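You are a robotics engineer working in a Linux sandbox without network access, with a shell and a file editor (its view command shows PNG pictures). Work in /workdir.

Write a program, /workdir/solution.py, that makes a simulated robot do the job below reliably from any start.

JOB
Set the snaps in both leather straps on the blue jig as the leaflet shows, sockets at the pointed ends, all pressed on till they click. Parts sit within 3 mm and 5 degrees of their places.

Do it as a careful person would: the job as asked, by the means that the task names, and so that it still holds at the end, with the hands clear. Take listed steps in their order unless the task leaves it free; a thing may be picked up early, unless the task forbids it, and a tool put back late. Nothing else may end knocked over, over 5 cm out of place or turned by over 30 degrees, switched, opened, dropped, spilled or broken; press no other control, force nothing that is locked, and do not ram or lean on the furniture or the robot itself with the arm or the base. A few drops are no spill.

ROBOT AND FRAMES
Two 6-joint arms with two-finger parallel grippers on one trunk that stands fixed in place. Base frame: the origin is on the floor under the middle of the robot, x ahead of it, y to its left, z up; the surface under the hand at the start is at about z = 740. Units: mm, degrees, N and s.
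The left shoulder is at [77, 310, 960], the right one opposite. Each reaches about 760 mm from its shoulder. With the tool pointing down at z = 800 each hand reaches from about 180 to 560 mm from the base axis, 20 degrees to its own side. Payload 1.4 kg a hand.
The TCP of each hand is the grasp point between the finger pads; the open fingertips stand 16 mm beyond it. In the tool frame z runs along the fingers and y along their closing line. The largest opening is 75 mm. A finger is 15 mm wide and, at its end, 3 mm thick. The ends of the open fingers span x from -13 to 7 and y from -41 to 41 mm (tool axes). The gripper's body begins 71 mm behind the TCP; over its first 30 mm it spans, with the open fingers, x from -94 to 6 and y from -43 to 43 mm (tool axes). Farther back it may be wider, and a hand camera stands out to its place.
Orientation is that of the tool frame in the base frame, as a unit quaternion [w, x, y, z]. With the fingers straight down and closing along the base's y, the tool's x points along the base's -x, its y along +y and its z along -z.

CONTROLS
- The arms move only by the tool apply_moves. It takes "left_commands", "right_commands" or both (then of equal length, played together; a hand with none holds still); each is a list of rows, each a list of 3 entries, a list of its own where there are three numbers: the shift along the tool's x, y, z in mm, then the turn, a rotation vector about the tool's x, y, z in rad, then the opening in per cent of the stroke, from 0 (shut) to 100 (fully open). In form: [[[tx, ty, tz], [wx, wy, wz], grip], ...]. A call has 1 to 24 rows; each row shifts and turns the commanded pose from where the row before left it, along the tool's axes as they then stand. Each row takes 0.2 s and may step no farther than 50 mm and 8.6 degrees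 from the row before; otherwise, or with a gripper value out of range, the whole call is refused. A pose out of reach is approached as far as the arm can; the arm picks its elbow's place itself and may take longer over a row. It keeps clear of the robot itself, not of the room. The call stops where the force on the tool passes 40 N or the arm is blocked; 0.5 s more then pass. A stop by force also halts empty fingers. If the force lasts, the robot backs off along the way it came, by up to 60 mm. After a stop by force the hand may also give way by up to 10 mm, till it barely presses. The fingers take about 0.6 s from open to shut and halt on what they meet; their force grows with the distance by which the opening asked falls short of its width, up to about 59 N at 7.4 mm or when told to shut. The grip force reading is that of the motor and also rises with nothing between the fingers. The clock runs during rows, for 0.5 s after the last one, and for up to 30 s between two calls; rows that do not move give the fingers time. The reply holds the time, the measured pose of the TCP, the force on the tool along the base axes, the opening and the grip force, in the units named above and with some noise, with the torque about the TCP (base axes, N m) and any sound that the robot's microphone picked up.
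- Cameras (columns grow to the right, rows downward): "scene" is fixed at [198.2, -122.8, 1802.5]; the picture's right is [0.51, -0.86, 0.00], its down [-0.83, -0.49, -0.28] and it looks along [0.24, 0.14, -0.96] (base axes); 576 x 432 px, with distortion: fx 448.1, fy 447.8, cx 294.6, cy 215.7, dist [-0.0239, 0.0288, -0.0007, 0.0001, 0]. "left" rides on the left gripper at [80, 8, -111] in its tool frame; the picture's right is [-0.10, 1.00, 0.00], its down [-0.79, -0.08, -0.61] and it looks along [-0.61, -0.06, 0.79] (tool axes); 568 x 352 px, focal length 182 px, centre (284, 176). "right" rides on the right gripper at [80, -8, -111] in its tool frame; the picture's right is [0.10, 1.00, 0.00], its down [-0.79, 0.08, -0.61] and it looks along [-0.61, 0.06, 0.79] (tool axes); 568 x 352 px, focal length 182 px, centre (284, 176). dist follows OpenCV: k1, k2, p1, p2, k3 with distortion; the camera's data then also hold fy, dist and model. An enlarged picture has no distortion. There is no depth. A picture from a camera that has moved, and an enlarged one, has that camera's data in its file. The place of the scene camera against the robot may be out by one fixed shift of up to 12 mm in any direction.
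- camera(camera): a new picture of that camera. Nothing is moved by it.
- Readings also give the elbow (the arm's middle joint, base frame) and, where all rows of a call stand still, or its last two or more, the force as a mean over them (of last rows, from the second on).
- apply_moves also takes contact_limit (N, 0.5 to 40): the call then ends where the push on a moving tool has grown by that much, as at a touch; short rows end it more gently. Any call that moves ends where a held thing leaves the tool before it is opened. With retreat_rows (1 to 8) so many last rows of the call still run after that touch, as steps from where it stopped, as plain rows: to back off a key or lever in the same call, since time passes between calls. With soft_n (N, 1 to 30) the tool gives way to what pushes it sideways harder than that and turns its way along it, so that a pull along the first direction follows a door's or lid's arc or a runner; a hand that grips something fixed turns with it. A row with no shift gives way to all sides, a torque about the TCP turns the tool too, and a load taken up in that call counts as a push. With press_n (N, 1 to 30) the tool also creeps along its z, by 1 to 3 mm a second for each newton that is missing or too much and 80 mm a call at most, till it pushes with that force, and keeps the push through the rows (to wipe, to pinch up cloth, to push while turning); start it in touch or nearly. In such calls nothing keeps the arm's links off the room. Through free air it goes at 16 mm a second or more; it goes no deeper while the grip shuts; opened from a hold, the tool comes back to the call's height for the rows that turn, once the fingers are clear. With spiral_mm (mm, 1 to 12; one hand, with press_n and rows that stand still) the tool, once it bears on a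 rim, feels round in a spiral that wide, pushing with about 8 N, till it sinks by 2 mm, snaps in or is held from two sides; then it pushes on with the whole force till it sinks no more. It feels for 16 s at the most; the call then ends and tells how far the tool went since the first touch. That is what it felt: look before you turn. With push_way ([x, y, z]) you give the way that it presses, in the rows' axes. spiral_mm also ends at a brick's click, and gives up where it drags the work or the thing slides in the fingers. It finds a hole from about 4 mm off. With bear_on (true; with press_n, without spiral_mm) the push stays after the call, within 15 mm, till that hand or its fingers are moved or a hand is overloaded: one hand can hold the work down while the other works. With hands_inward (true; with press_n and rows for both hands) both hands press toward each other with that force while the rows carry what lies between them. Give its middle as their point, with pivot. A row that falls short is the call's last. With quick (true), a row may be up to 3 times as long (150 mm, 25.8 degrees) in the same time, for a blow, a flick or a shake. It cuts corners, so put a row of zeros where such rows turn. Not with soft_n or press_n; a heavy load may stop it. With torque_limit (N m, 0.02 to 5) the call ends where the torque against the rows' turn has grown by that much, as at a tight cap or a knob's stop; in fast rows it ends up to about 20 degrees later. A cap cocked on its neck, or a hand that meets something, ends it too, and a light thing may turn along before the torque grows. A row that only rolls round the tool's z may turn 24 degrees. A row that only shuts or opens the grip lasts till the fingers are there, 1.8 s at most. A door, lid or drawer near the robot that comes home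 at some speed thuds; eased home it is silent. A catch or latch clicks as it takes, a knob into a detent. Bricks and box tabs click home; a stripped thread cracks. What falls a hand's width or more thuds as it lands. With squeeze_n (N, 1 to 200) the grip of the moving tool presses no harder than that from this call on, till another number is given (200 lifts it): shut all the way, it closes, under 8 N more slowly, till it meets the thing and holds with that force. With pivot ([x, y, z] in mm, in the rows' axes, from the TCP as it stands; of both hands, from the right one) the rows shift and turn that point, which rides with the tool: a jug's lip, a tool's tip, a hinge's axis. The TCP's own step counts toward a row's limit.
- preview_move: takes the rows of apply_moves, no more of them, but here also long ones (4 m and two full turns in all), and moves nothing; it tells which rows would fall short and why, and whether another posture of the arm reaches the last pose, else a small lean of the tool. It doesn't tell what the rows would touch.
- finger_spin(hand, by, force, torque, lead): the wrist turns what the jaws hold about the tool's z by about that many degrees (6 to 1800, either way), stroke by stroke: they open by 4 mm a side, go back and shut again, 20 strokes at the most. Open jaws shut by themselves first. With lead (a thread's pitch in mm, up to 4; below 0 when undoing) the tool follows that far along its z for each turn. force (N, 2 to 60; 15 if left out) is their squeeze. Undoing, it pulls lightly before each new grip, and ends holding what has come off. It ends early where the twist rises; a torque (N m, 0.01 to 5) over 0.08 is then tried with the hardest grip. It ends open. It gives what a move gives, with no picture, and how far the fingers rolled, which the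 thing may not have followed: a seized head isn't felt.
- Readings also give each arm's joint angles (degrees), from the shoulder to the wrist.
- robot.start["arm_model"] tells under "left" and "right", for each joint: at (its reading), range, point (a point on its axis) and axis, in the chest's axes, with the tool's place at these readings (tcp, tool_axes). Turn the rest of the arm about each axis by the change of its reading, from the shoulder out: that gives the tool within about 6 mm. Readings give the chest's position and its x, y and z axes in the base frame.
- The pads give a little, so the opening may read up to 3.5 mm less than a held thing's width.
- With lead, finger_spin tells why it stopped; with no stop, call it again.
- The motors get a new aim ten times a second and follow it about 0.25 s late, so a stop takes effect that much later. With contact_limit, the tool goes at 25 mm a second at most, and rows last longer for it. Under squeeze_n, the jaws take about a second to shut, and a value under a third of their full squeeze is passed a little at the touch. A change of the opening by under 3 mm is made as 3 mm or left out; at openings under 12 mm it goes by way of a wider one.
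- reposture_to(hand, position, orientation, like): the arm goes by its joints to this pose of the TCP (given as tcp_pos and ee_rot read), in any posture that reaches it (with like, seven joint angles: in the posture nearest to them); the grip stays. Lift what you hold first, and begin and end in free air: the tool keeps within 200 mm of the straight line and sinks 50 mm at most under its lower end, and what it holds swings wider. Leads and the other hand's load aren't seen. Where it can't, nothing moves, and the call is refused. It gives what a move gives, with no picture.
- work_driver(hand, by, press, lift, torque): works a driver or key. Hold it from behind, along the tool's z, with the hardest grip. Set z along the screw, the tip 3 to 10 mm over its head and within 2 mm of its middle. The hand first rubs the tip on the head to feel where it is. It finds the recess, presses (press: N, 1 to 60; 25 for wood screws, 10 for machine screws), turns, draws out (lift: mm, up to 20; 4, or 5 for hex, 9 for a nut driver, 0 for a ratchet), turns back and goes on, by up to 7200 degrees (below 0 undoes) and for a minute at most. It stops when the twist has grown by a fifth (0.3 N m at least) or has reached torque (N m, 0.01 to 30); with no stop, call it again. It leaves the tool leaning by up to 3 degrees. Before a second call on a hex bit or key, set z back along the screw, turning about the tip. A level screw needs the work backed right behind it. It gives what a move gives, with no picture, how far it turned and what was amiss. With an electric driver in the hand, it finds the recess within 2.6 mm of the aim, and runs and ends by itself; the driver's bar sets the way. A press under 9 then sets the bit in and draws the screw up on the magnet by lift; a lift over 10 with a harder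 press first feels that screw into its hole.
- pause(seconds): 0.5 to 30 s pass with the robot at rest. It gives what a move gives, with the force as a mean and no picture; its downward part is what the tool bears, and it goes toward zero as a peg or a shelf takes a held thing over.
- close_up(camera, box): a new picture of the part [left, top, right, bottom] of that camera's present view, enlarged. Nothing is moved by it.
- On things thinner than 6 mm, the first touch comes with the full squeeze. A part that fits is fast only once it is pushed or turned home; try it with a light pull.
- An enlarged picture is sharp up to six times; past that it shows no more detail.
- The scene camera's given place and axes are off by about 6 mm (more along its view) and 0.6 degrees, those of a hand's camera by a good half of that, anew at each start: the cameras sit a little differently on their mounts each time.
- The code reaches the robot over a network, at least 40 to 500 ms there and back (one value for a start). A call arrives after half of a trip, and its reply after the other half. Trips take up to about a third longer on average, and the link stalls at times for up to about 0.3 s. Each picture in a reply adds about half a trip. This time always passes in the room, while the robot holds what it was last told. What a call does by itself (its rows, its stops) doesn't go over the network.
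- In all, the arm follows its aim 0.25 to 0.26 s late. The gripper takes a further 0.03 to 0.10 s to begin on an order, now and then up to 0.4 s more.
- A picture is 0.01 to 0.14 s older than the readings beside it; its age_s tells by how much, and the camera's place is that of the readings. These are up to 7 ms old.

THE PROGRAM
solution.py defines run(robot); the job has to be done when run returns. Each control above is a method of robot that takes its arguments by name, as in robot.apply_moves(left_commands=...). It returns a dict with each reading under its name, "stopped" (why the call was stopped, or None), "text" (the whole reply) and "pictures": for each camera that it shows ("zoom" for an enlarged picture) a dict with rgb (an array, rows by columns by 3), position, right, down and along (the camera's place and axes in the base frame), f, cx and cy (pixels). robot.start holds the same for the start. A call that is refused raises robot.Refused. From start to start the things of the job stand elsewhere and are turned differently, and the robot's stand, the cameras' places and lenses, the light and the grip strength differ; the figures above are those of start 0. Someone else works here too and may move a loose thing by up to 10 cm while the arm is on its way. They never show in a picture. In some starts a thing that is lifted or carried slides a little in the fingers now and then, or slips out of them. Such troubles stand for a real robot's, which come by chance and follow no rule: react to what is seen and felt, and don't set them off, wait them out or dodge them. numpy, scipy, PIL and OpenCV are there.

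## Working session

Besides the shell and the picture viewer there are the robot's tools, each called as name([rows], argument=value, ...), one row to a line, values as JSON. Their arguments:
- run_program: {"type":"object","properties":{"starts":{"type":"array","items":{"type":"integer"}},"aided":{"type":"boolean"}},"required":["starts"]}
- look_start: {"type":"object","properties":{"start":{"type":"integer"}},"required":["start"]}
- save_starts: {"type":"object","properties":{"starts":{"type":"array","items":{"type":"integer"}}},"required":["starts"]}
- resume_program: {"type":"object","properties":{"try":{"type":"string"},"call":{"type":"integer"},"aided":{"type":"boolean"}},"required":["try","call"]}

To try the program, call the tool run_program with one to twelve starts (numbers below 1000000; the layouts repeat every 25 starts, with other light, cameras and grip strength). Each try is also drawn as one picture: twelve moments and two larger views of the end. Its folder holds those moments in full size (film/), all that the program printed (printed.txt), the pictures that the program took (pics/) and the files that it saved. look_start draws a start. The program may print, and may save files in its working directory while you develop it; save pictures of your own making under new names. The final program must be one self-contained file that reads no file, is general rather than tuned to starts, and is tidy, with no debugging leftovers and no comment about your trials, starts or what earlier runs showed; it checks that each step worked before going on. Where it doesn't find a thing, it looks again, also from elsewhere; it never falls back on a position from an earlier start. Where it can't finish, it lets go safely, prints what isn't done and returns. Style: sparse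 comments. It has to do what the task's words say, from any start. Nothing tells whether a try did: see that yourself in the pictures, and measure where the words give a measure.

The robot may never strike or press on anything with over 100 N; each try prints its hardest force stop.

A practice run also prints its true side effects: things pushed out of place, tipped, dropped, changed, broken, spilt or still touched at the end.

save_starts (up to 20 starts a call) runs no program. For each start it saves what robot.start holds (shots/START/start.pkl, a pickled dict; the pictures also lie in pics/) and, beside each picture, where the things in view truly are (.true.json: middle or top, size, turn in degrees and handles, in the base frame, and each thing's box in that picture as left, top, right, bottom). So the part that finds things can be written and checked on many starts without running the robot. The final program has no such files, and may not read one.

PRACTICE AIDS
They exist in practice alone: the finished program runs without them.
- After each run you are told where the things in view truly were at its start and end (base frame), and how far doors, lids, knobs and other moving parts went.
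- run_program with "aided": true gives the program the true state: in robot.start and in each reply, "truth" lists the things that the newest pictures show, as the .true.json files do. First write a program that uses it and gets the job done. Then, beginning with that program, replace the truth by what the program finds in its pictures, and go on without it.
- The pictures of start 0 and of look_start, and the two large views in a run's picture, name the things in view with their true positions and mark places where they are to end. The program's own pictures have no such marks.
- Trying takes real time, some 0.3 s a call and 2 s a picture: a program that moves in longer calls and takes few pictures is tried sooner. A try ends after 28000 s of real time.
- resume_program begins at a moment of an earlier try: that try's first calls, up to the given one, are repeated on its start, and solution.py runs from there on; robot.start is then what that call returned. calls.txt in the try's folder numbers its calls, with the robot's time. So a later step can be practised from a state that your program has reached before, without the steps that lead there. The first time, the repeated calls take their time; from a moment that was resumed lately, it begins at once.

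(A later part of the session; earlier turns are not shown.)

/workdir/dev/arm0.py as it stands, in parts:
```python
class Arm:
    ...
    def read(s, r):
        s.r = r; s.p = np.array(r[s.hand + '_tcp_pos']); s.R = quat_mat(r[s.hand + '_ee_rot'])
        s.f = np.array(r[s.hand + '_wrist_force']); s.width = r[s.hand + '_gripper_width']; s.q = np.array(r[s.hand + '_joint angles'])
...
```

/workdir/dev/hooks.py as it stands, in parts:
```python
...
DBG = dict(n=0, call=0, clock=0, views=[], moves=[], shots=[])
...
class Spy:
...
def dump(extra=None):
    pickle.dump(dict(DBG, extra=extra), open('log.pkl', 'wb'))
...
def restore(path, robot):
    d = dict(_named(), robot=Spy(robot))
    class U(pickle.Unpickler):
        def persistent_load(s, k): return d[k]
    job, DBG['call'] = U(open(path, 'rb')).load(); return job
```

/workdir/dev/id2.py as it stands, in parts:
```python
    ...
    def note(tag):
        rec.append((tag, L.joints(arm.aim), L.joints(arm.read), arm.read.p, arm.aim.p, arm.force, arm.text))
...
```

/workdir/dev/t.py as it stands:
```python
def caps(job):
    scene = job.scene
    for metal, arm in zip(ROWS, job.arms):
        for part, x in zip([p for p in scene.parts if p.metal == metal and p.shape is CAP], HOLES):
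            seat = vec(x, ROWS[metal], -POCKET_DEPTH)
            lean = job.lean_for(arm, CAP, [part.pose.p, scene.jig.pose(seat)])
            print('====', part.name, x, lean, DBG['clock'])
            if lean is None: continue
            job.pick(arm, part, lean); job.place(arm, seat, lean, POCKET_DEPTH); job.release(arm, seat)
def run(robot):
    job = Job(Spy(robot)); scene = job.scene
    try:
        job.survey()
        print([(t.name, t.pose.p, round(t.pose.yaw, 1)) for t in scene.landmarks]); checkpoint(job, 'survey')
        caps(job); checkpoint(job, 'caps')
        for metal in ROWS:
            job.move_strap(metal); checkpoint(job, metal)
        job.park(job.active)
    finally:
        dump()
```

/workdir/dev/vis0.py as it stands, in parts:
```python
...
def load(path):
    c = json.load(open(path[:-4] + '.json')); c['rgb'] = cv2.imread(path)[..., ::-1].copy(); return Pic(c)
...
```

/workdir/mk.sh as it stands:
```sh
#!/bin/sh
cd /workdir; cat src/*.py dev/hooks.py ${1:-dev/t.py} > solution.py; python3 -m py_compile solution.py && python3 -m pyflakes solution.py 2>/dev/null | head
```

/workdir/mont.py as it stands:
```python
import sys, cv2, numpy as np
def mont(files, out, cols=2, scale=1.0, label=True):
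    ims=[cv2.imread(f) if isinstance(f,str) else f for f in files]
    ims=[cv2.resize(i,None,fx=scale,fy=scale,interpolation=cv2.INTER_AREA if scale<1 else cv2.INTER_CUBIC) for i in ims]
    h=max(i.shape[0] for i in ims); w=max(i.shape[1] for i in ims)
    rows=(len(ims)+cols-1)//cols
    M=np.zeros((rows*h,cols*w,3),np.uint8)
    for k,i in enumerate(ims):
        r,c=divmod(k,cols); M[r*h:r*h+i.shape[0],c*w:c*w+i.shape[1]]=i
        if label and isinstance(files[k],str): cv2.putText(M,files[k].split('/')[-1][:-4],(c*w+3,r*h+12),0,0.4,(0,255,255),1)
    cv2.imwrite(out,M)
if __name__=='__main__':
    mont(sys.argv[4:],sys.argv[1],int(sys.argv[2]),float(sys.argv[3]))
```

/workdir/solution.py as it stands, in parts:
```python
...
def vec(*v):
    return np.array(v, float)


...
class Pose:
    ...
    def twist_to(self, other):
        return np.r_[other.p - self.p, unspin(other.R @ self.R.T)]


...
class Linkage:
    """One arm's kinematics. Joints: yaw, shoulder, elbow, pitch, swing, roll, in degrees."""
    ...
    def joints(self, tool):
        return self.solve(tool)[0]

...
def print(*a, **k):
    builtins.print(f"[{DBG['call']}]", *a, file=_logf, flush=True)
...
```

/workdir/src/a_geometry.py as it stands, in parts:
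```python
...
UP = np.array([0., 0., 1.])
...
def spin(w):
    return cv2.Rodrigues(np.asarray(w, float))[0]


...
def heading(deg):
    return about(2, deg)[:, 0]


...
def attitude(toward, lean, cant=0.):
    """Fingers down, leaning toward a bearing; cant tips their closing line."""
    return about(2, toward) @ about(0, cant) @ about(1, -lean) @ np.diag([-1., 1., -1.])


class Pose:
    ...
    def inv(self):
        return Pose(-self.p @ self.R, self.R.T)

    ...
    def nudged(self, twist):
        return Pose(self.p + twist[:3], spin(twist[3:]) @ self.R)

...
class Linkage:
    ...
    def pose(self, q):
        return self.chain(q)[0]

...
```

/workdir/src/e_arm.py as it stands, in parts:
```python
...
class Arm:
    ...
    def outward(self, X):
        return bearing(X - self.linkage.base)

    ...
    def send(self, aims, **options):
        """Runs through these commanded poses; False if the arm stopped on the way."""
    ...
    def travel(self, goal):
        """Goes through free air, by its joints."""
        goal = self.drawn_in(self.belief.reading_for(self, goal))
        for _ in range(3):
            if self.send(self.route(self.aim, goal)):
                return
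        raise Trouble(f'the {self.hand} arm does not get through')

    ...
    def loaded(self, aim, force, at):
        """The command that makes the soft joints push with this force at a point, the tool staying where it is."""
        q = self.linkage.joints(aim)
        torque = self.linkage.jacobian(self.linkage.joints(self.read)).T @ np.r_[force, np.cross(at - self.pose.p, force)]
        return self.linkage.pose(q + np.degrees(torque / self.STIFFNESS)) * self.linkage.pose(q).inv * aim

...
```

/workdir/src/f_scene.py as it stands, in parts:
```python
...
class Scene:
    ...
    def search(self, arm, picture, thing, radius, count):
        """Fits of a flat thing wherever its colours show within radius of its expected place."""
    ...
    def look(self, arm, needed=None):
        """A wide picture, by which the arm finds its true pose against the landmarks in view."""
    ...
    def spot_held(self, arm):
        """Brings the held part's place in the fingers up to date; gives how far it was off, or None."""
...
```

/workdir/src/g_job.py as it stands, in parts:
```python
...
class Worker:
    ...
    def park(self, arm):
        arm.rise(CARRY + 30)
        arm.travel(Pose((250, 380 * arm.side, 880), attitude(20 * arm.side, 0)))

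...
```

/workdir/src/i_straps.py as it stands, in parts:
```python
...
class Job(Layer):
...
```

```bash
cd /workdir && cat dev/arm1.py; grep -l press_n runs/*/solution.py; cat > tmp/p1.py <<'EOF'
import sys; sys.path.insert(0,'dev')
from lib import *
S=pickle.load(open('shots/9/start.pkl','rb')); L=Linkage(S['arm_model']['left'],vec(*S['chest position']))
D=pickle.load(open('runs/014_start9/log.pkl','rb'))
for m in D['moves']:
    if m['call'] in list(range(644,651))+list(range(763,767))+list(range(834,838))+[710,711]:
        r,a=Pose(*m['read']),Pose(*m['aim']); w=r.twist_to(a)
        print(m['call'],m['ok'],'d %.0f'%norm(w[:3]),w[:3],'ang %.1f'%np.degrees(norm(w[3:])),'q',L.joints(a)-L.joints(r),'dist %.0f'%norm((r.p-L.base)[:2]),m['f'])
EOF
python3 tmp/p1.py
```

```text
class Arm:
    def __init__(self, robot, hand):
        self.robot, self.hand = robot, hand
        self.link = Linkage(robot.start['arm_model'][hand], np.array(robot.start['chest position']))
        self.note(robot.start)
        self.aim, self.grip = self.read, self.width
        self.centre, self.play = np.zeros(6), vec(.3, .4, .6, .5, .4, .4)
        self.way = np.zeros(6)

    def note(self, reply):
        w, x, y, z = reply[self.hand + '_ee_rot']
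        self.read = Pose(reply[self.hand + '_tcp_pos'], Rotation.from_quat([x, y, z, w]).as_matrix())
        self.q = self.link.measure(reply[self.hand + '_joint angles'], self.read.p)
        self.width, self.force, self.reply = reply[self.hand + '_gripper_width'], np.array(reply[self.hand + '_wrist_force']), reply

    def send(self, aims, **options):
        rows, at = [], self.aim
        for aim in aims:
            n = int(max(norm(aim.p - at.p) / 49, np.degrees(norm(at.twist_to(aim)[3:])) / 8.5)) + 1
            step = at.twist_to(aim) / n
            for _ in range(n):
                rows.append([(step[:3] @ at.R).tolist(), (step[3:] @ at.R).tolist(), self.grip / .75])
                at = at.nudged(step)
        for i in range(0, len(rows), 24):
            self.note(self.robot.apply_moves(**{self.hand + '_commands': rows[i:i + 24]}, **options))
            if self.reply['stopped'] or 'short' in self.reply['text']: print([l for l in self.reply['text'].split('\n') if not l.startswith(('left_', 'right_', 'chest'))]); break
        self.aim = at

    def travel(self, goal):
        a, b = self.link.joints(self.aim), self.link.joints(goal)
        n = int(max(abs(b - a).max() / 7, norm(goal.p - self.aim.p) / 35)) + 1
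        self.send([self.link.pose(a + (b - a) * k / n) for k in range(1, n + 1)])

    def nudge(self, goal, learn=.5):
        q0, q = self.q, self.link.joints(goal)
        d = q - q0
        now = self.link.joints(self.aim)
        lag = self.centre + np.sign(d) * self.play
        qc = np.where(abs(d) > .02, q + lag, np.clip(now, q + self.centre - self.play, q + self.centre + self.play))
        self.send([self.link.pose(qc)])
        LOG.append(dict(hand=self.hand, q0=q0, q=q, was=now, qc=qc, got=self.q, err=self.read.p - goal.p, f=self.force))
644 True d 31 [-13.08   7.26 -27.54] ang 3.9 q [ 0.13  2.99  0.53  0.33  0.49 -0.06] dist 508 [0.3 0.4 6.9]
645 True d 49 [-24.86  11.06 -41.25] ang 6.5 q [ 0.07  4.22  1.42  0.87  0.55 -0.12] dist 508 [-1.9  0.  10. ]
646 True d 67 [-36.94  13.85 -54.45] ang 9.1 q [-0.04  5.53  2.18  1.41  0.4  -0.04] dist 507 [-2.7  0.9 15.3]
647 True d 84 [-48.49  18.81 -66.36] ang 11.7 q [0.08 6.79 2.86 2.03 0.29 0.06] dist 507 [-2.9  1.7 19.3]
648 True d 101 [-60.36  22.81 -77.51] ang 14.2 q [ 0.08  8.1   3.43  2.68  0.24 -0.05] dist 506 [-2.5  0.5 23.6]
649 True d 116 [-70.56  26.95 -87.47] ang 16.3 q [ 0.14  9.32  4.07  2.86  0.23 -0.  ] dist 504 [-0.3 -0.3 26.1]
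650 True d 126 [-79.79  29.66 -93.24] ang 17.8 q [ 0.11 10.07  4.65  3.11  0.19 -0.13] dist 502 [-3.4  1.7 28.4]
710 True d 103 [-46.98  22.82 -88.4 ] ang 12.1 q [ 0.32  8.31  4.83 -1.03 -0.24  0.04] dist 523 [-0.4  0.  22.7]
711 True d 117 [ -54.17   25.34 -100.01] ang 13.7 q [ 0.25 10.17  4.18 -0.64 -0.22  0.07] dist 521 [-1.6  0.5 27.1]
763 True d 90 [-40.77  29.01 -75.28] ang 11.8 q [0.3  6.83 3.15 1.85 0.16 0.  ] dist 556 [ 0.3  0.2 16.4]
764 True d 110 [-52.31  36.02 -89.85] ang 14.5 q [ 0.33  7.94  4.62  1.94  0.08 -0.07] dist 555 [-4.4  1.9 20.4]
765 True d 127 [ -62.68   42.04 -101.63] ang 17.0 q [ 0.33  9.66  4.36  2.95 -0.05  0.02] dist 553 [ 0.4  0.5 25.4]
766 False d 0 [0. 0. 0.] ang 0.0 q [0. 0. 0. 0. 0. 0.] dist 558 [ 2.4 -1.1  5. ]
834 True d 82 [-40.87  27.77 -65.05] ang 11.8 q [-0.09  5.25  2.69  3.82 -0.01 -0.24] dist 579 [-1.1  1.4 14.2]
835 True d 106 [-55.47  39.04 -81.64] ang 15.8 q [ 0.04  6.9   3.18  5.74 -0.28 -0.07] dist 578 [ 0.   0.3 20.6]
836 True d 128 [-69.    48.84 -96.11] ang 19.4 q [ 0.07  8.63  3.49  7.23 -0.34 -0.13] dist 575 [-1.5  1.6 22.3]
837 False d 0 [0. 0. 0.] ang 0.0 q [0. 0. 0. 0. 0. 0.] dist 582 [-0.6 -0.6  5.8]
```

```bash
cd /workdir && cat > dev/t3.py <<'EOF'
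def run(robot):
    job = restore('/workdir/runs/014_start9/ck_831.pkl', robot); scene = job.scene; arm = job.arms[0]
    start = arm.pose
    def call(tag, n=2, **o):
        t = DBG['clock']
        r = arm.robot.apply_moves(left_commands=[[[0, 0, 0], [0, 0, 0], 0]] * n, **o); arm.note(r); w = start.twist_to(arm.pose)
        print(tag, 'dt %.1f' % (DBG['clock'] - t), 'F', arm.force, 'moved', w[:3], np.degrees(w[3:]))
    down = lambda: (-UP @ arm.pose.R).tolist()
    call('press 6', 5, press_n=6, push_way=down()); call('still')
    call('spiral', 2, press_n=20, push_way=down(), spiral_mm=6); call('still')
    scene.look(arm, scene.jig); print(' at', scene.jig.pose.inv(arm.load.pose.p), scene.spot_held(arm))
    for k in range(3):
        call('press 30', 20, press_n=30, push_way=down(), bear_on=True); call('still')
    scene.look(arm, scene.jig); print(' at', scene.jig.pose.inv(arm.load.pose.p), scene.spot_held(arm))
    for k in range(2):
        call('press 30 free', 20, press_n=30, push_way=down()); call('still')
    scene.look(arm, scene.jig); print(' at', scene.jig.pose.inv(arm.load.pose.p), scene.spot_held(arm))
EOF
./mk.sh dev/t3.py
```

```text
(no output)
```

resume_program(try="014_start9", call=831)

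```text
start 9: the program ran to its end; ended at 757 s after 20 calls; force stops 0; side effects: ss brass top2 is still touched; ss black strap is still touched; picture: runs/016_start9/film.png
truly, at the start (base frame, mm): snap jig middle [511.0, 50.0, 751.0], turned -90.0 degrees; brass snap cap middle [549.0, 429.0, 767.0], turned -115.0 degrees; brass snap cap middle [528.0, 383.0, 767.0], turned -115.0 degrees; brass snap cap middle [507.0, 338.0, 767.0], turned -115.0 degrees; brass snap cap middle [487.0, 292.0, 767.0], turned -115.0 degrees; brown leather strap middle [625.0, 78.0, 756.0], turned -95.0 degrees; nickel snap cap middle [516.0, -205.0, 767.0], turned -70.0 degrees; nickel snap cap middle [534.0, -252.0, 767.0], turned -70.0 degrees; nickel snap cap middle [551.0, -299.0, 767.0], turned -70.0 degrees; nickel snap cap middle [568.0, -345.0, 767.0], turned -70.0 degrees; black leather strap middle [689.0, 73.0, 756.0], turned -95.0 degrees; brass snap socket middle [555.0, 316.0, 763.0], turned -115.0 degrees; brass snap socket middle [596.0, 407.0, 763.0], turned -115.0 degrees; brass snap stud middle [534.0, 271.0, 764.0], turned -115.0 degrees; brass snap stud middle [575.0, 362.0, 764.0], turned -115.0 degrees; nickel snap socket middle [600.0, -280.0, 763.0], turned -70.0 degrees
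truly, at the end (base frame, mm): snap jig middle [511.0, 50.0, 751.0], turned -90.0 degrees; brass snap cap middle [535.0, -35.0, 759.0], turned -131.0 degrees; brown leather strap middle [535.0, 60.0, 758.0], turned -91.0 degrees; black leather strap middle [483.0, 57.0, 758.0], turned -90.0 degrees; brass snap socket middle [553.0, 89.0, 762.0], turned -147.0 degrees; brass snap socket middle [535.0, 135.0, 763.0], turned -139.0 degrees; brass snap stud middle [606.0, -72.0, 744.0], turned -147.0 degrees; brass snap stud middle [535.0, 7.0, 764.0], turned -148.0 degrees; nickel snap socket middle [600.0, -280.0, 763.0], turned -70.0 degrees; nickel snap socket middle [565.0, -187.0, 763.0], turned -70.0 degrees; nickel snap stud middle [617.0, -327.0, 764.0], turned -70.0 degrees; nickel snap stud middle [582.0, -234.0, 764.0], turned -70.0 degrees; strap rest middle [657.0, 71.0, 747.0], turned -95.0 degrees; nickel parts board middle [567.0, -266.0, 752.0], turned -70.0 degrees; leaflet middle [834.0, 3.0, 873.0], turned -91.0 degrees; brass parts board middle [537.0, 350.0, 752.0], turned -114.0 degrees
```

```bash
cd /workdir; grep -v ' reg ' runs/016_start9/log.txt | cut -c1-420
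```

```text
[832] press 6 dt 709.6 F [ 0.9 -0.6  5.9] moved [ 0.33 -0.46 -0.45] [-0.2  -0.19 -0.05]
[833] still dt 1.0 F [ 0.5 -0.6  6. ] moved [ 0.34 -0.37 -0.45] [-0.2  -0.19 -0.05]
[834]   >> apply_moves ['the left tool went since the first touch: [-1.0, 0.3, -0.8]']
[834] spiral dt 17.0 F [ 1.3 -0.8  7.8] moved [ 1.26  0.71 -1.65] [-3.17 -4.61  0.56]
[835] still dt 1.1 F [ 0.9 -0.6  7.1] moved [ 1.26  0.83 -1.75] [-3.23 -4.47  0.53]
[837]  at [87.05 27.02 11.36] 0.21847518200648072
[838] press 30 dt 5.0 F [-10.    6.1  23.7] moved [ 22.05 -13.09  -9.69] [ -8.02 -10.39   0.19]
[839] still dt 1.1 F [-9.1  5.9 24.8] moved [ 22.35 -13.2   -9.79] [ -8.06 -10.49   0.2 ]
[840]   >> apply_moves ['stopped in row 8 (left hand): the arm was blocked; the commanded pose is now the measured one']
[840] press 30 dt 2.2 F [-2.3  1.9  5. ] moved [ 24.41 -14.92  -5.86] [ -8.6  -11.22   0.19]
[841] still dt 1.0 F [-2.7  1.   2.8] moved [ 24.5  -15.12  -5.16] [ -8.64 -11.32   0.2 ]
[842]   >> apply_moves ['stopped in row 20 (left hand): the arm was blocked; the commanded pose is now the measured one']
[842] press 30 dt 5.1 F [ 3.  -1.4 -0.2] moved [ 48.77 -24.98 -20.62] [-11.86 -16.19   1.15]
[843] still dt 1.1 F [ 1.1  0.3 -0.2] moved [ 48.87 -25.18 -20.42] [-11.86 -16.19   1.15]
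[845]  at [114.1   81.1   -5.52] None
[846] press 30 free dt 5.2 F [-10.    6.8  19. ] moved [ 57.82 -31.25 -30.82] [-13.24 -17.84   0.92]
[847] still dt 1.1 F [-9.5  7.2 18.6] moved [ 57.82 -31.35 -30.82] [-13.24 -17.84   0.92]
[848] press 30 free dt 4.6 F [-15.1  10.1  30.1] moved [ 63.31 -35.05 -32.64] [-13.55 -17.99   0.84]
[849] still dt 1.1 F [-14.8  10.8  30.8] moved [ 63.41 -35.05 -32.64] [-13.55 -17.99   0.84]
[851]  at [124.09  96.37 -17.17] None
```

```bash
cd /workdir && cat > dev/id3.py <<'EOF'
def rsend(self, aims, digits):
    rows, at = [], self.aim
    for aim in aims:
        way = at.twist_to(aim)
        count = int(max(norm(way[:3]) / 49, np.degrees(norm(way[3:])) / 8.4)) + 1
        for k in range(count):
            shift, turn = at.twist_to(aim).reshape(2, 3) / (count - k) @ at.R
            shift, turn = shift.round(digits[0]), turn.round(digits[1])
            rows.append([shift.tolist(), turn.tolist(), 100.]); at = at * Pose(shift, spin(turn))
    self.note(self.robot.apply_moves(left_commands=rows)); self.aim = at
def run(robot):
    job = Job(Spy(robot)); arm = job.arms[0]; L = arm.linkage; rec = []; rng = np.random.default_rng(int(abs(robot.start['left_tcp_pos'][0] * 10)))
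    def note(tag, d=None):
        rec.append((tag, L.joints(arm.aim), L.joints(arm.read), arm.read.p, arm.aim.p, arm.force, arm.text, d))
    job.park(arm)
    goal = Pose((500, 100, 830), attitude(-25, 22))
    arm.travel(goal); note('travel')
    q0 = L.joints(goal)
    go = lambda *qs, digits=(1, 3): rsend(arm, [L.pose(q) for q in qs], digits)
    band = vec(.25, .85, .55, .5, .5, .5)
    def centre(digits=(1, 3)):
        lags = []
        for s in (1, -1):
            go(q0 - 3 * s * band, q0 - 3 * s * band, *[q0 + s * band * A for A in np.linspace(-1, 1, 5)], q0 + s * band, q0, digits=digits); note(f'slow{s}')
            lags.append(q0 - L.joints(arm.read))
        return np.mean(lags, 0)
    for variant in ('pulse', 'dwell', 'ramp', 'back'):
        for j in (1, 2, 3):
            c = (centre() + centre()) / 2
            hold = L.joints(arm.read) + c; go(hold); note('hold')
            for k in range(22):
                q = L.joints(arm.read); m = np.zeros(6); m[[j, *{1: (4,), 2: (5,), 3: (0,)}[j]]] = 1
                d = m * rng.uniform(.05, 1, 6) ** 1.5 * band * 1.6 * np.where(abs(q - q0) > band, np.sign(q0 - q), rng.choice([-1, 1], 6))
                s = np.sign(d); base = np.where(m, q + c, hold); hold = base + d
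                if variant == 'pulse': go(base + s * band * 1.2 + 2 * d, hold)
                if variant == 'dwell': go(hold + s * band, hold + s * band, hold + s * band, hold)
                if variant == 'ramp': go(*[base + s * band * 1.15 + d * t for t in (0, .33, .67, 1)], hold)
                if variant == 'back': go(hold - m * band * 2.2, hold - m * band * 2.2, *[hold + m * band * A for A in (0, .33, .67, 1, 1)], hold)
                note(f'{variant}{j}', d)
    for digits in ((1, 3), (2, 4), (9, 9)):
        for k in range(16):
            centre(digits); note(f'drift{digits[0]}')
    pickle.dump(rec, open('rec.pkl', 'wb'))
EOF
./mk.sh dev/id3.py
```

```text
(no output)
```

run_program(starts=[2,9,5])

```text
start 2: the program ran to its end; ended at 771 s after 422 calls; force stops 0; side effects: none; picture: runs/017_start2/film.png
truly, at the start (base frame, mm): snap jig middle [419.0, 74.0, 751.0], turned -172.0 degrees; brass snap cap middle [523.0, 391.0, 767.0], turned -120.0 degrees; brass snap cap middle [498.0, 348.0, 767.0], turned -120.0 degrees; brass snap cap middle [473.0, 304.0, 767.0], turned -120.0 degrees; brass snap cap middle [449.0, 261.0, 767.0], turned -120.0 degrees; brown leather strap middle [605.0, 11.0, 756.0], turned -90.0 degrees; nickel snap cap middle [385.0, -195.0, 767.0], turned -61.0 degrees; nickel snap cap middle [409.0, -239.0, 767.0], turned -61.0 degrees; nickel snap cap middle [433.0, -283.0, 767.0], turned -61.0 degrees; nickel snap cap middle [457.0, -327.0, 767.0], turned -61.0 degrees; black leather strap middle [669.0, 11.0, 756.0], turned -90.0 degrees; brass snap socket middle [519.0, 279.0, 763.0], turned -120.0 degrees; brass snap socket middle [568.0, 365.0, 763.0], turned -120.0 degrees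; brass snap stud middle [494.0, 235.0, 764.0], turned -120.0 degrees; brass snap stud middle [543.0, 322.0, 764.0], turned -120.0 degrees; nickel snap socket middle [479.0, -258.0, 763.0], turned -61.0 degrees
truly, at the end (base frame, mm): snap jig middle [419.0, 74.0, 751.0], turned -172.0 degrees; brass snap cap middle [523.0, 391.0, 767.0], turned -120.0 degrees; brass snap cap middle [498.0, 348.0, 767.0], turned -120.0 degrees; brass snap cap middle [473.0, 304.0, 767.0], turned -120.0 degrees; brass snap cap middle [449.0, 261.0, 767.0], turned -120.0 degrees; brown leather strap middle [605.0, 11.0, 756.0], turned -90.0 degrees; nickel snap cap middle [385.0, -195.0, 767.0], turned -61.0 degrees; nickel snap cap middle [409.0, -239.0, 767.0], turned -61.0 degrees; nickel snap cap middle [433.0, -283.0, 767.0], turned -61.0 degrees; nickel snap cap middle [457.0, -327.0, 767.0], turned -61.0 degrees; black leather strap middle [669.0, 11.0, 756.0], turned -90.0 degrees; brass snap socket middle [519.0, 279.0, 763.0], turned -120.0 degrees; brass snap socket middle [568.0, 365.0, 763.0], turned -120.0 degrees; brass snap stud middle [494.0, 235.0, 764.0], turned -120.0 degrees; brass snap stud middle [543.0, 322.0, 764.0], turned -120.0 degrees; nickel snap socket middle [479.0, -258.0, 763.0], turned -61.0 degrees

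start 9: the program ran to its end; ended at 792 s after 422 calls; force stops 0; side effects: none; picture: runs/017_start9/film.png
truly, at the start (base frame, mm): snap jig middle [511.0, 50.0, 751.0], turned -90.0 degrees; brass snap cap middle [549.0, 429.0, 767.0], turned -115.0 degrees; brass snap cap middle [528.0, 383.0, 767.0], turned -115.0 degrees; brass snap cap middle [507.0, 338.0, 767.0], turned -115.0 degrees; brass snap cap middle [487.0, 292.0, 767.0], turned -115.0 degrees; brown leather strap middle [625.0, 78.0, 756.0], turned -95.0 degrees; nickel snap cap middle [516.0, -205.0, 767.0], turned -70.0 degrees; nickel snap cap middle [534.0, -252.0, 767.0], turned -70.0 degrees; nickel snap cap middle [551.0, -299.0, 767.0], turned -70.0 degrees; nickel snap cap middle [568.0, -345.0, 767.0], turned -70.0 degrees; black leather strap middle [689.0, 73.0, 756.0], turned -95.0 degrees; brass snap socket middle [555.0, 316.0, 763.0], turned -115.0 degrees; brass snap socket middle [596.0, 407.0, 763.0], turned -115.0 degrees; brass snap stud middle [534.0, 271.0, 764.0], turned -115.0 degrees; brass snap stud middle [575.0, 362.0, 764.0], turned -115.0 degrees; nickel snap socket middle [600.0, -280.0, 763.0], turned -70.0 degrees
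truly, at the end (base frame, mm): snap jig middle [511.0, 50.0, 751.0], turned -90.0 degrees; brass snap cap middle [549.0, 429.0, 767.0], turned -115.0 degrees; brass snap cap middle [528.0, 383.0, 767.0], turned -115.0 degrees; brass snap cap middle [507.0, 338.0, 767.0], turned -115.0 degrees; brass snap cap middle [487.0, 292.0, 767.0], turned -115.0 degrees; brown leather strap middle [625.0, 78.0, 756.0], turned -95.0 degrees; nickel snap cap middle [516.0, -205.0, 767.0], turned -70.0 degrees; nickel snap cap middle [534.0, -252.0, 767.0], turned -70.0 degrees; nickel snap cap middle [551.0, -299.0, 767.0], turned -70.0 degrees; nickel snap cap middle [568.0, -345.0, 767.0], turned -70.0 degrees; black leather strap middle [689.0, 73.0, 756.0], turned -95.0 degrees; brass snap socket middle [555.0, 316.0, 763.0], turned -115.0 degrees; brass snap stud middle [534.0, 271.0, 764.0], turned -115.0 degrees; brass snap stud middle [575.0, 362.0, 764.0], turned -115.0 degrees; nickel snap socket middle [600.0, -280.0, 763.0], turned -70.0 degrees; nickel snap socket middle [565.0, -187.0, 763.0], turned -70.0 degrees

start 5: the program ran to its end; ended at 869 s after 422 calls; force stops 0; side effects: none; picture: runs/017_start5/film.png
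truly, at the start (base frame, mm): snap jig middle [511.0, -50.0, 751.0], turned -90.0 degrees; brass snap cap middle [495.0, 361.0, 767.0], turned -104.0 degrees; brass snap cap middle [483.0, 312.0, 767.0], turned -104.0 degrees; brass snap cap middle [472.0, 264.0, 767.0], turned -104.0 degrees; brass snap cap middle [460.0, 215.0, 767.0], turned -104.0 degrees; brown leather strap middle [619.0, 13.0, 756.0], turned -94.0 degrees; nickel snap cap middle [466.0, -271.0, 767.0], turned -119.0 degrees; nickel snap cap middle [441.0, -315.0, 767.0], turned -119.0 degrees; nickel snap cap middle [417.0, -358.0, 767.0], turned -119.0 degrees; nickel snap cap middle [392.0, -402.0, 767.0], turned -119.0 degrees; black leather strap middle [683.0, 9.0, 756.0], turned -94.0 degrees; brass snap socket middle [522.0, 251.0, 763.0], turned -104.0 degrees; brass snap socket middle [546.0, 349.0, 763.0], turned -104.0 degrees; brass snap stud middle [510.0, 203.0, 764.0], turned -104.0 degrees; brass snap stud middle [534.0, 300.0, 764.0], turned -104.0 degrees; nickel snap socket middle [462.0, -384.0, 763.0], turned -119.0 degrees
truly, at the end (base frame, mm): snap jig middle [511.0, -50.0, 751.0], turned -90.0 degrees; brass snap cap middle [495.0, 361.0, 767.0], turned -104.0 degrees; brass snap cap middle [483.0, 312.0, 767.0], turned -104.0 degrees; brass snap cap middle [472.0, 264.0, 767.0], turned -104.0 degrees; brass snap cap middle [460.0, 215.0, 767.0], turned -104.0 degrees; brown leather strap middle [619.0, 13.0, 756.0], turned -94.0 degrees; nickel snap cap middle [466.0, -271.0, 767.0], turned -119.0 degrees; nickel snap cap middle [441.0, -315.0, 767.0], turned -119.0 degrees; nickel snap cap middle [417.0, -358.0, 767.0], turned -119.0 degrees; nickel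 snap cap middle [392.0, -402.0, 767.0], turned -119.0 degrees; black leather strap middle [683.0, 9.0, 756.0], turned -94.0 degrees; brass snap socket middle [522.0, 251.0, 763.0], turned -104.0 degrees; brass snap socket middle [546.0, 349.0, 763.0], turned -104.0 degrees; brass snap stud middle [510.0, 203.0, 764.0], turned -104.0 degrees; brass snap stud middle [534.0, 300.0, 764.0], turned -104.0 degrees; nickel snap socket middle [462.0, -384.0, 763.0], turned -119.0 degrees
```

```bash
cd /workdir && cat > tmp/m9.py <<'EOF'
import sys,re; sys.path.insert(0,'dev')
from lib import *
runs=sorted(glob.glob('runs/017_*')); recs=[pickle.load(open(f'{r}/rec.pkl','rb')) for r in runs]
def J(t):
    a=np.array([float(v) for v in re.findall(r'-?[\d.]+', re.search(r'left_joint angles: (.*)', t).group(1))]); return a[[0,1,3,4,5,6]]*[-1,1,1,1,1,-1]+[0,0,-13.8,13.8,-90,0]
for run,rec in zip(runs,recs):
    print(run)
    P=[(r[1]-J(r[6]),n[1]-J(n[6])) for r,n in zip(rec,rec[1:]) if r[0]=='slow1']; C=np.array([(a+b)/2 for a,b in P]); B=np.array([(a-b)/2 for a,b in P])
    print(' centre',[C[i:i+8,1:4].mean(0).round(1).tolist() for i in range(0,len(C),8)]); print(' rest',B.mean(0),'sd',np.diff([a for a,b in P],axis=0).std(0)/1.41)
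ser=[]
for j,src in ((0,3),(1,1),(2,2),(3,3),(4,1),(5,2)):
    for v in ('pulse','dwell','ramp','back'):
        out=[]
        for rec in recs:
            X=np.array([(r[7][j],J(r[6])[j]-J(p[6])[j]) for p,r in zip(rec,rec[1:]) if r[0]==f'{v}{src}']); s=np.sign(X[:,0]) if v!='back' else 1; e=(X[:,1]-X[:,0])*s; small=abs(X[:,0])<np.median(abs(X[:,0]))
            out.append('%5.2f±%.2f /%5.2f±%.2f'%(e[small].mean(),e[small].std(),e[~small].mean(),e[~small].std()))
        oth=np.array([J(r[6])-J(p[6]) for rec in recs for p,r in zip(rec,rec[1:]) if r[0]==f'{v}{src}']).std(0)
        print(j,v.ljust(5),' | '.join(out),oth if j==src else '')
EOF
python3 tmp/m9.py
```

```text
runs/017_start2
 centre [[-0.1, 0.0, -0.1], [-0.1, 0.0, -0.2], [-0.1, 0.1, -0.2], [0.1, -0.3, 0.2], [0.0, -0.2, 0.1], [0.0, -0.2, 0.1], [-0.0, -0.1, 0.1], [0.1, -0.1, 0.0], [0.1, -0.1, 0.1]]
 rest [ 0.09  0.13 -0.13 -0.08  0.01 -0.07] sd [0.1  0.16 0.29 0.19 0.1  0.09]
runs/017_start5
 centre [[-0.1, -0.0, -0.2], [-0.1, -0.0, -0.1], [-0.0, -0.1, -0.0], [0.2, -0.5, 0.4], [0.2, -0.6, 0.5], [0.1, -0.4, 0.4], [0.2, -0.4, 0.4], [0.2, -0.3, 0.3], [0.1, -0.2, 0.3]]
 rest [ 0.09  0.17 -0.17 -0.06 -0.03 -0.06] sd [0.09 0.14 0.24 0.18 0.11 0.1 ]
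runs/017_start9
 centre [[0.1, -0.2, 0.1], [-0.0, -0.2, -0.0], [0.2, -0.4, 0.1], [0.3, -0.8, 0.6], [0.3, -0.8, 0.6], [0.3, -0.7, 0.4], [0.4, -0.5, 0.3], [0.5, -0.5, 0.2], [0.6, -0.4, 0.1]]
 rest [ 0.08  0.02 -0.05 -0.07 -0.03 -0.05] sd [0.09 0.15 0.24 0.16 0.12 0.1 ]
0 pulse -0.05±0.06 /-0.07±0.09 | -0.02±0.07 /-0.08±0.08 |  0.00±0.07 /-0.06±0.11 
0 dwell -0.03±0.07 /-0.08±0.10 |  0.00±0.08 /-0.07±0.10 | -0.03±0.07 /-0.09±0.08 
0 ramp  -0.00±0.12 /-0.13±0.09 | -0.02±0.08 /-0.06±0.07 | -0.01±0.09 /-0.09±0.06 
0 back   0.00±0.08 /-0.00±0.10 | -0.10±0.07 /-0.14±0.06 | -0.03±0.05 /-0.08±0.08 
1 pulse -0.15±0.13 /-0.03±0.23 | -0.09±0.16 / 0.07±0.21 | -0.06±0.06 / 0.01±0.15 [0.08 0.68 0.1  0.16 0.5  0.06]
1 dwell -0.13±0.15 /-0.19±0.19 | -0.10±0.10 /-0.24±0.10 | -0.10±0.09 /-0.22±0.16 [0.11 0.54 0.07 0.11 0.45 0.05]
1 ramp  -0.09±0.14 /-0.19±0.12 | -0.01±0.16 /-0.25±0.21 |  0.02±0.16 /-0.11±0.12 [0.1  0.55 0.1  0.16 0.35 0.04]
1 back  -0.33±0.16 /-0.37±0.13 |  0.01±0.12 /-0.05±0.19 | -0.04±0.18 / 0.07±0.20 [0.11 0.71 0.14 0.22 0.42 0.05]
2 pulse  0.05±0.23 /-0.03±0.20 |  0.06±0.17 / 0.21±0.31 | -0.03±0.13 / 0.11±0.25 [0.09 0.05 0.59 0.15 0.06 0.55]
2 dwell  0.01±0.20 / 0.05±0.26 |  0.04±0.21 /-0.01±0.31 | -0.02±0.20 /-0.14±0.29 [0.07 0.05 0.48 0.12 0.05 0.48]
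2 ramp   0.10±0.25 /-0.14±0.23 |  0.07±0.18 / 0.12±0.18 |  0.02±0.29 / 0.02±0.34 [0.08 0.04 0.51 0.15 0.03 0.48]
2 back   0.24±0.27 / 0.18±0.17 |  0.47±0.24 / 0.66±0.20 | -0.08±0.14 / 0.02±0.30 [0.1  0.03 0.51 0.18 0.06 0.44]
3 pulse  0.06±0.18 / 0.30±0.23 |  0.04±0.17 / 0.11±0.19 | -0.04±0.14 / 0.18±0.29 [0.18 0.05 0.06 0.63 0.05 0.04]
3 dwell  0.09±0.17 / 0.11±0.27 |  0.08±0.17 / 0.01±0.16 |  0.03±0.16 /-0.12±0.16 [0.16 0.05 0.09 0.47 0.05 0.05]
3 ramp   0.05±0.23 / 0.02±0.21 |  0.18±0.14 / 0.02±0.18 |  0.13±0.16 /-0.04±0.12 [0.17 0.06 0.07 0.49 0.06 0.05]
3 back  -0.24±0.27 /-0.06±0.21 | -0.02±0.14 / 0.02±0.15 | -0.13±0.22 /-0.14±0.19 [0.17 0.05 0.12 0.42 0.05 0.05]
4 pulse  0.14±0.10 / 0.17±0.09 |  0.07±0.10 / 0.14±0.12 |  0.09±0.16 / 0.15±0.13 
4 dwell  0.03±0.15 / 0.07±0.14 |  0.07±0.12 /-0.06±0.12 |  0.05±0.09 / 0.06±0.17 
4 ramp   0.15±0.15 /-0.07±0.14 |  0.09±0.16 /-0.05±0.14 |  0.17±0.13 / 0.01±0.09 
4 back  -0.16±0.16 /-0.16±0.13 | -0.07±0.09 / 0.03±0.13 | -0.07±0.18 /-0.17±0.14 
5 pulse  0.18±0.15 / 0.13±0.18 |  0.08±0.06 / 0.20±0.11 |  0.09±0.15 / 0.17±0.12 
5 dwell  0.14±0.07 / 0.10±0.10 |  0.13±0.16 / 0.09±0.10 |  0.10±0.10 / 0.09±0.13 
5 ramp   0.18±0.07 / 0.08±0.08 |  0.16±0.07 / 0.01±0.15 |  0.06±0.11 /-0.06±0.10 
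5 back   0.09±0.11 / 0.10±0.06 |  0.05±0.16 / 0.01±0.15 | -0.10±0.12 /-0.07±0.16 
```

```bash
cd /workdir && ls runs/012_start2/dbg | grep FAIL; ls runs/012_start9/dbg runs/014_start9/dbg | grep FAIL; python3 mont.py tmp/a.png 2 1 runs/012_start2/dbg/0448_49_FAILjig.jpg runs/012_start2/dbg/0026_00_FAILjig.jpg runs/014_start9/pics/$(ls runs/014_start9/pics | grep png | tail -12 | head -1) runs/014_start9/pics/$(ls runs/014_start9/pics | grep png | tail -11 | head -1); grep ' reg ' runs/014_start9/log.txt | awk '{print $1,$4,$5,$6}' | tr '\n' ';' | cut -c1-1500
```

```text
0026_00_FAILjig.jpg
0448_49_FAILjig.jpg
0651_06_FAILjig.jpg
[603] board True 0.98;[609] board True 0.63;[620] board True 0.62;[626] jig True 0.04;[626] board True 0.92;[631] jig True 0.75;[631] board True 0.83;[635] jig True 0.71;[642] jig True 0.06;[651] jig False 0.09;[656] jig True 0.77;[656] board True 0.79;[660] board True 0.99;[666] board True 0.99;[679] board True 0.82;[685] jig True 0.93;[690] jig True 0.95;[697] jig True 0.95;[703] jig True 0.94;[712] jig True 0.92;[717] jig True 0.94;[720] board True 0.58;[726] board True 0.96;[732] board True 0.98;[738] jig True 0.93;[742] jig True 0.77;[750] jig True 0.81;[758] jig True 0.71;[767] jig True 0.63;[771] jig True 0.73;[775] board True 0.89;[782] board True 0.84;[795] board True 0.76;[801] jig True 0.98;[809] jig True 0.97;[818] jig True 0.97;[830] jig True 0.97;[838] jig True 0.97;[842] jig True 0.97;
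```

View /workdir/tmp/a.png

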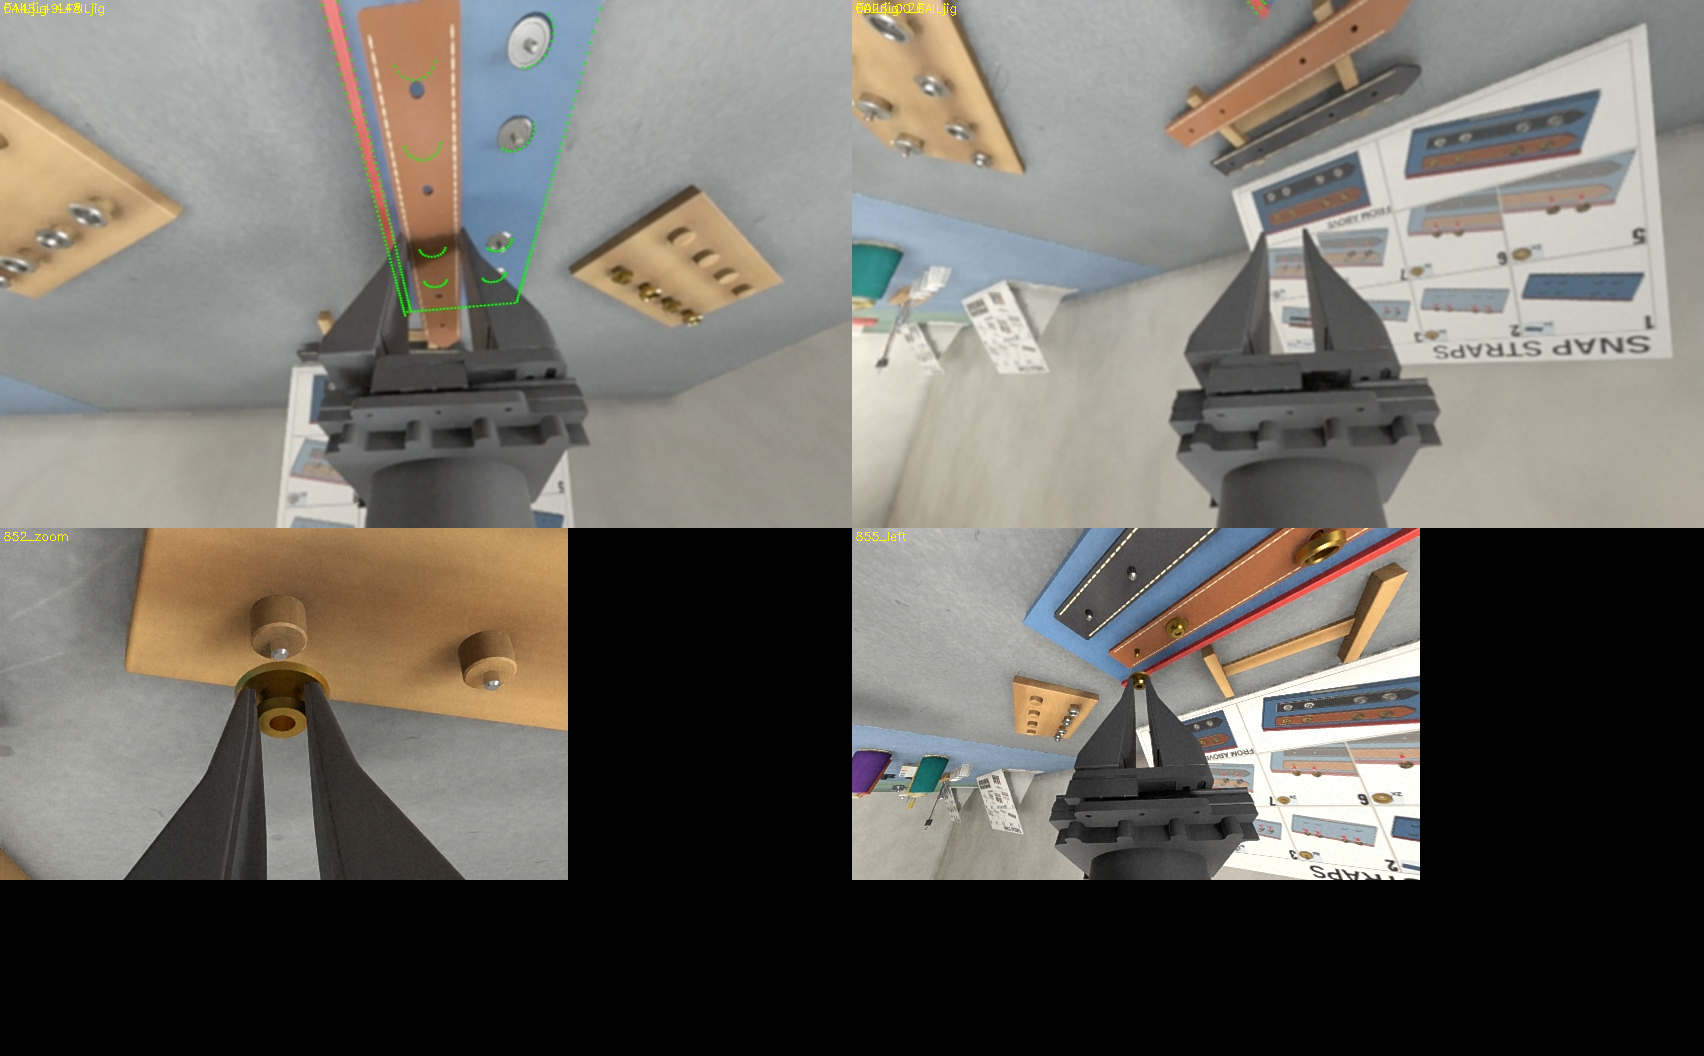

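```bash
cd /workdir && cat > dev/t3.py <<'EOF'
def run(robot):
    job = restore('/workdir/runs/014_start9/ck_759.pkl', robot); scene = job.scene; arm = job.arms[0]; L = arm.linkage
    start = arm.pose; rest = arm.aim; out = heading(arm.outward(start.p))
    for force in (4, 8, 12, 15):
        arm.send([arm.loaded(rest, -force * UP, arm.load.pose.p)])
    arm.send([arm.read]); arm.send([arm.read])
    scene.look(arm, scene.jig); print(' at', scene.jig.pose.inv(arm.load.pose.p), scene.spot_held(arm))
    for tilt in (0, 10, 20):
        rest, start = arm.read, arm.pose
        for force in (8, 16, 20, 22, 24, 25, 26, 27, 28, 30, 32, 34, 36):
            aim = arm.loaded(rest, force * (np.tan(np.radians(tilt)) * out - UP), arm.load.pose.p)
            before = arm.read; ok = arm.send([arm.aim.nudged(arm.aim.twist_to(aim) / 2), aim]); r = arm.read if ok else before
            w = r.twist_to(aim)
            if force > 19: print(tilt, force, ok, 'd %.0f ang %.1f' % (norm(w[:3]), np.degrees(norm(w[3:]))), (L.joints(aim) - L.joints(r))[1:4], 'F', arm.force, 'moved', start.twist_to(arm.pose)[:3])
            if not ok: break
        arm.send([rest]); arm.send([arm.read])
        scene.look(arm, scene.jig); print(' at', scene.jig.pose.inv(arm.load.pose.p), scene.spot_held(arm), scene.jig.pose.p)
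EOF
./mk.sh dev/t3.py
```

```text
(no output)
```

resume_program(try="014_start9", call=759)

```text
start 9: the program ran to its end; ended at 699 s after 51 calls; force stops 0; side effects: ss brass top3 is still touched; picture: runs/018_start9/film.png
truly, at the start (base frame, mm): snap jig middle [511.0, 50.0, 751.0], turned -90.0 degrees; brass snap cap middle [549.0, 429.0, 767.0], turned -115.0 degrees; brass snap cap middle [528.0, 383.0, 767.0], turned -115.0 degrees; brass snap cap middle [507.0, 338.0, 767.0], turned -115.0 degrees; brass snap cap middle [487.0, 292.0, 767.0], turned -115.0 degrees; brown leather strap middle [625.0, 78.0, 756.0], turned -95.0 degrees; nickel snap cap middle [516.0, -205.0, 767.0], turned -70.0 degrees; nickel snap cap middle [534.0, -252.0, 767.0], turned -70.0 degrees; nickel snap cap middle [551.0, -299.0, 767.0], turned -70.0 degrees; nickel snap cap middle [568.0, -345.0, 767.0], turned -70.0 degrees; black leather strap middle [689.0, 73.0, 756.0], turned -95.0 degrees; brass snap socket middle [555.0, 316.0, 763.0], turned -115.0 degrees; brass snap socket middle [596.0, 407.0, 763.0], turned -115.0 degrees; brass snap stud middle [534.0, 271.0, 764.0], turned -115.0 degrees; brass snap stud middle [575.0, 362.0, 764.0], turned -115.0 degrees; nickel snap socket middle [600.0, -280.0, 763.0], turned -70.0 degrees
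truly, at the end (base frame, mm): snap jig middle [511.0, 50.0, 751.0], turned -90.0 degrees; brass snap cap middle [535.0, 135.0, 759.0], turned -145.0 degrees; brass snap cap middle [536.0, 93.0, 759.0], turned -136.0 degrees; brass snap cap middle [536.0, 6.0, 759.0], turned -148.0 degrees; brass snap cap middle [536.0, -36.0, 759.0], turned -143.0 degrees; brown leather strap middle [535.0, 59.0, 758.0], turned -90.0 degrees; nickel snap cap middle [481.0, 6.0, 759.0], turned -34.0 degrees; nickel snap cap middle [481.0, -36.0, 759.0], turned -28.0 degrees; black leather strap middle [480.0, 58.0, 758.0], turned -90.0 degrees; brass snap socket middle [536.0, 93.0, 765.0], turned -137.0 degrees; brass snap socket middle [535.0, 135.0, 764.0], turned -140.0 degrees; brass snap stud middle [530.0, 270.0, 764.0], turned -114.0 degrees; brass snap stud middle [536.0, 6.0, 764.0], turned -145.0 degrees; nickel snap socket middle [600.0, -280.0, 763.0], turned -70.0 degrees; nickel snap socket middle [565.0, -187.0, 763.0], turned -70.0 degrees; nickel snap stud middle [617.0, -327.0, 764.0], turned -70.0 degrees
```

```bash
cd /workdir; grep -v ' reg ' runs/018_start9/log.txt | cut -c1-200
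```

```text
[761]   >> apply_moves ['heard: snap']
[767]  at [42.43 22.52  5.86] 0.09495570082476498
[770] 0 20 True d 103 ang 14.4 [7.22 4.29 2.9 ] F [ 0.2 -0.5 19.4] moved [-3.14  0.95 -3.74]
[771] 0 22 True d 112 ang 15.7 [7.93 4.64 3.17] F [-2.3  2.5 20.7] moved [-3.63  1.14 -4.46]
[772] 0 24 True d 121 ang 17.1 [8.88 4.38 3.81] F [-1.1  1.3 24.2] moved [-4.23  1.69 -5.75]
[773] 0 25 True d 125 ang 17.5 [9.13 4.79 3.57] F [-3.   0.9 23. ] moved [-5.1   1.87 -5.97]
[774] 0 26 True d 129 ang 17.9 [9.42 4.96 3.55] F [-1.6  1.6 24.7] moved [-5.38  2.17 -6.78]
[775] 0 27 True d 133 ang 18.7 [10.14  4.38  4.16] F [-1.7  1.1 25.7] moved [-5.47  2.16 -6.97]
[776] 0 28 True d 138 ang 19.3 [10.    5.64  3.65] F [-0.5  0.6 26.3] moved [-5.54  2.25 -7.08]
[777]   >> apply_moves ['stopped in row 2 (left hand): the arm was blocked; the commanded pose is now the measured one']
[777] 0 30 False d 148 ang 20.6 [10.76  6.02  3.81] F [ 1.6 -1.   4. ] moved [-1.97  1.37 -3.34]
[781]  at [41.93 22.39  5.42] 0.09825926500063896 [506.32  36.66 755.65]
[784] 10 20 True d 85 ang 8.8 [ 6.96  3.05 -1.25] F [-2.1  1.  18.9] moved [-2.05 -0.42 -3.9 ]
[785] 10 22 True d 92 ang 9.5 [ 8.12  2.28 -0.88] F [-5.3  3.7 21.9] moved [-2.12 -0.16 -4.66]
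[786] 10 24 True d 100 ang 10.1 [ 8.29  3.56 -1.73] F [-5.9  4.1 24.3] moved [-2.81  0.18 -5.41]
[787] 10 25 True d 105 ang 10.5 [ 8.89  3.26 -1.69] F [-3.4  2.2 25.6] moved [-2.57  0.03 -5.08]
[788] 10 26 True d 107 ang 11.0 [10.1   1.43 -0.52] F [-3.1  2.1 26.7] moved [-3.51  0.59 -6.4 ]
[789] 10 27 True d 111 ang 11.1 [ 9.68  3.1  -1.65] F [-5.   2.8 27. ] moved [-3.38  1.08 -6.49]
[790] 10 28 True d 115 ang 11.1 [ 9.46  4.37 -2.72] F [-2.2  2.7 27.1] moved [-3.98  0.78 -6.84]
[791]   >> apply_moves ['stopped in row 2 (left hand): the arm was blocked; the commanded pose is now the measured one']
[791] 10 30 False d 123 ang 11.8 [10.17  4.69 -3.1 ] F [ 4.3 -1.8  4.4] moved [-0.05 -0.45 -0.96]
[795]  at [42.09 22.71  5.13] 0.11215615891457376 [506.31  36.66 755.65]
[798] 20 20 True d 69 ang 3.1 [ 8.14 -1.06 -4.04] F [-3.5  2.6 20.9] moved [-0.4  -1.04 -3.06]
[799] 20 22 True d 76 ang 3.1 [ 8.04  0.68 -5.69] F [-7.2  4.4 22.3] moved [-0.46 -1.05 -3.42]
[800] 20 24 True d 83 ang 3.3 [ 9.25 -0.19 -5.79] F [-7.   4.6 24.1] moved [-0.85 -1.39 -3.58]
[801] 20 25 True d 87 ang 3.5 [ 9.58 -0.12 -5.99] F [-6.7  3.6 25.6] moved [-0.74 -1.2  -3.78]
[802] 20 26 True d 90 ang 3.3 [ 8.93  1.98 -7.65] F [-10.1   6.3  25.3] moved [-0.95 -1.21 -4.05]
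[803] 20 27 True d 93 ang 3.0 [ 8.82  3.01 -8.81] F [-9.   6.6 26.5] moved [-0.84 -0.99 -4.18]
[804] 20 28 True d 97 ang 3.2 [ 9.52  2.31 -8.67] F [-8.3  5.9 28.2] moved [-0.86 -1.21 -4.45]
[805] 20 30 True d 104 ang 3.6 [10.63  1.61 -8.64] F [-7.2  6.3 31.1] moved [-1.16 -1.54 -4.72]
[806]   >> apply_moves ['stopped in row 2 (left hand): the arm was blocked; the commanded pose is now the measured one']
[806] 20 32 False d 111 ang 4.0 [11.28  1.86 -9.24] F [ 1.7 -1.3  3.2] moved [-0.06 -0.12 -0.39]
[810]  at [42.52 23.09  5.01] 0.05195994245370451 [506.32  36.65 755.65]
```

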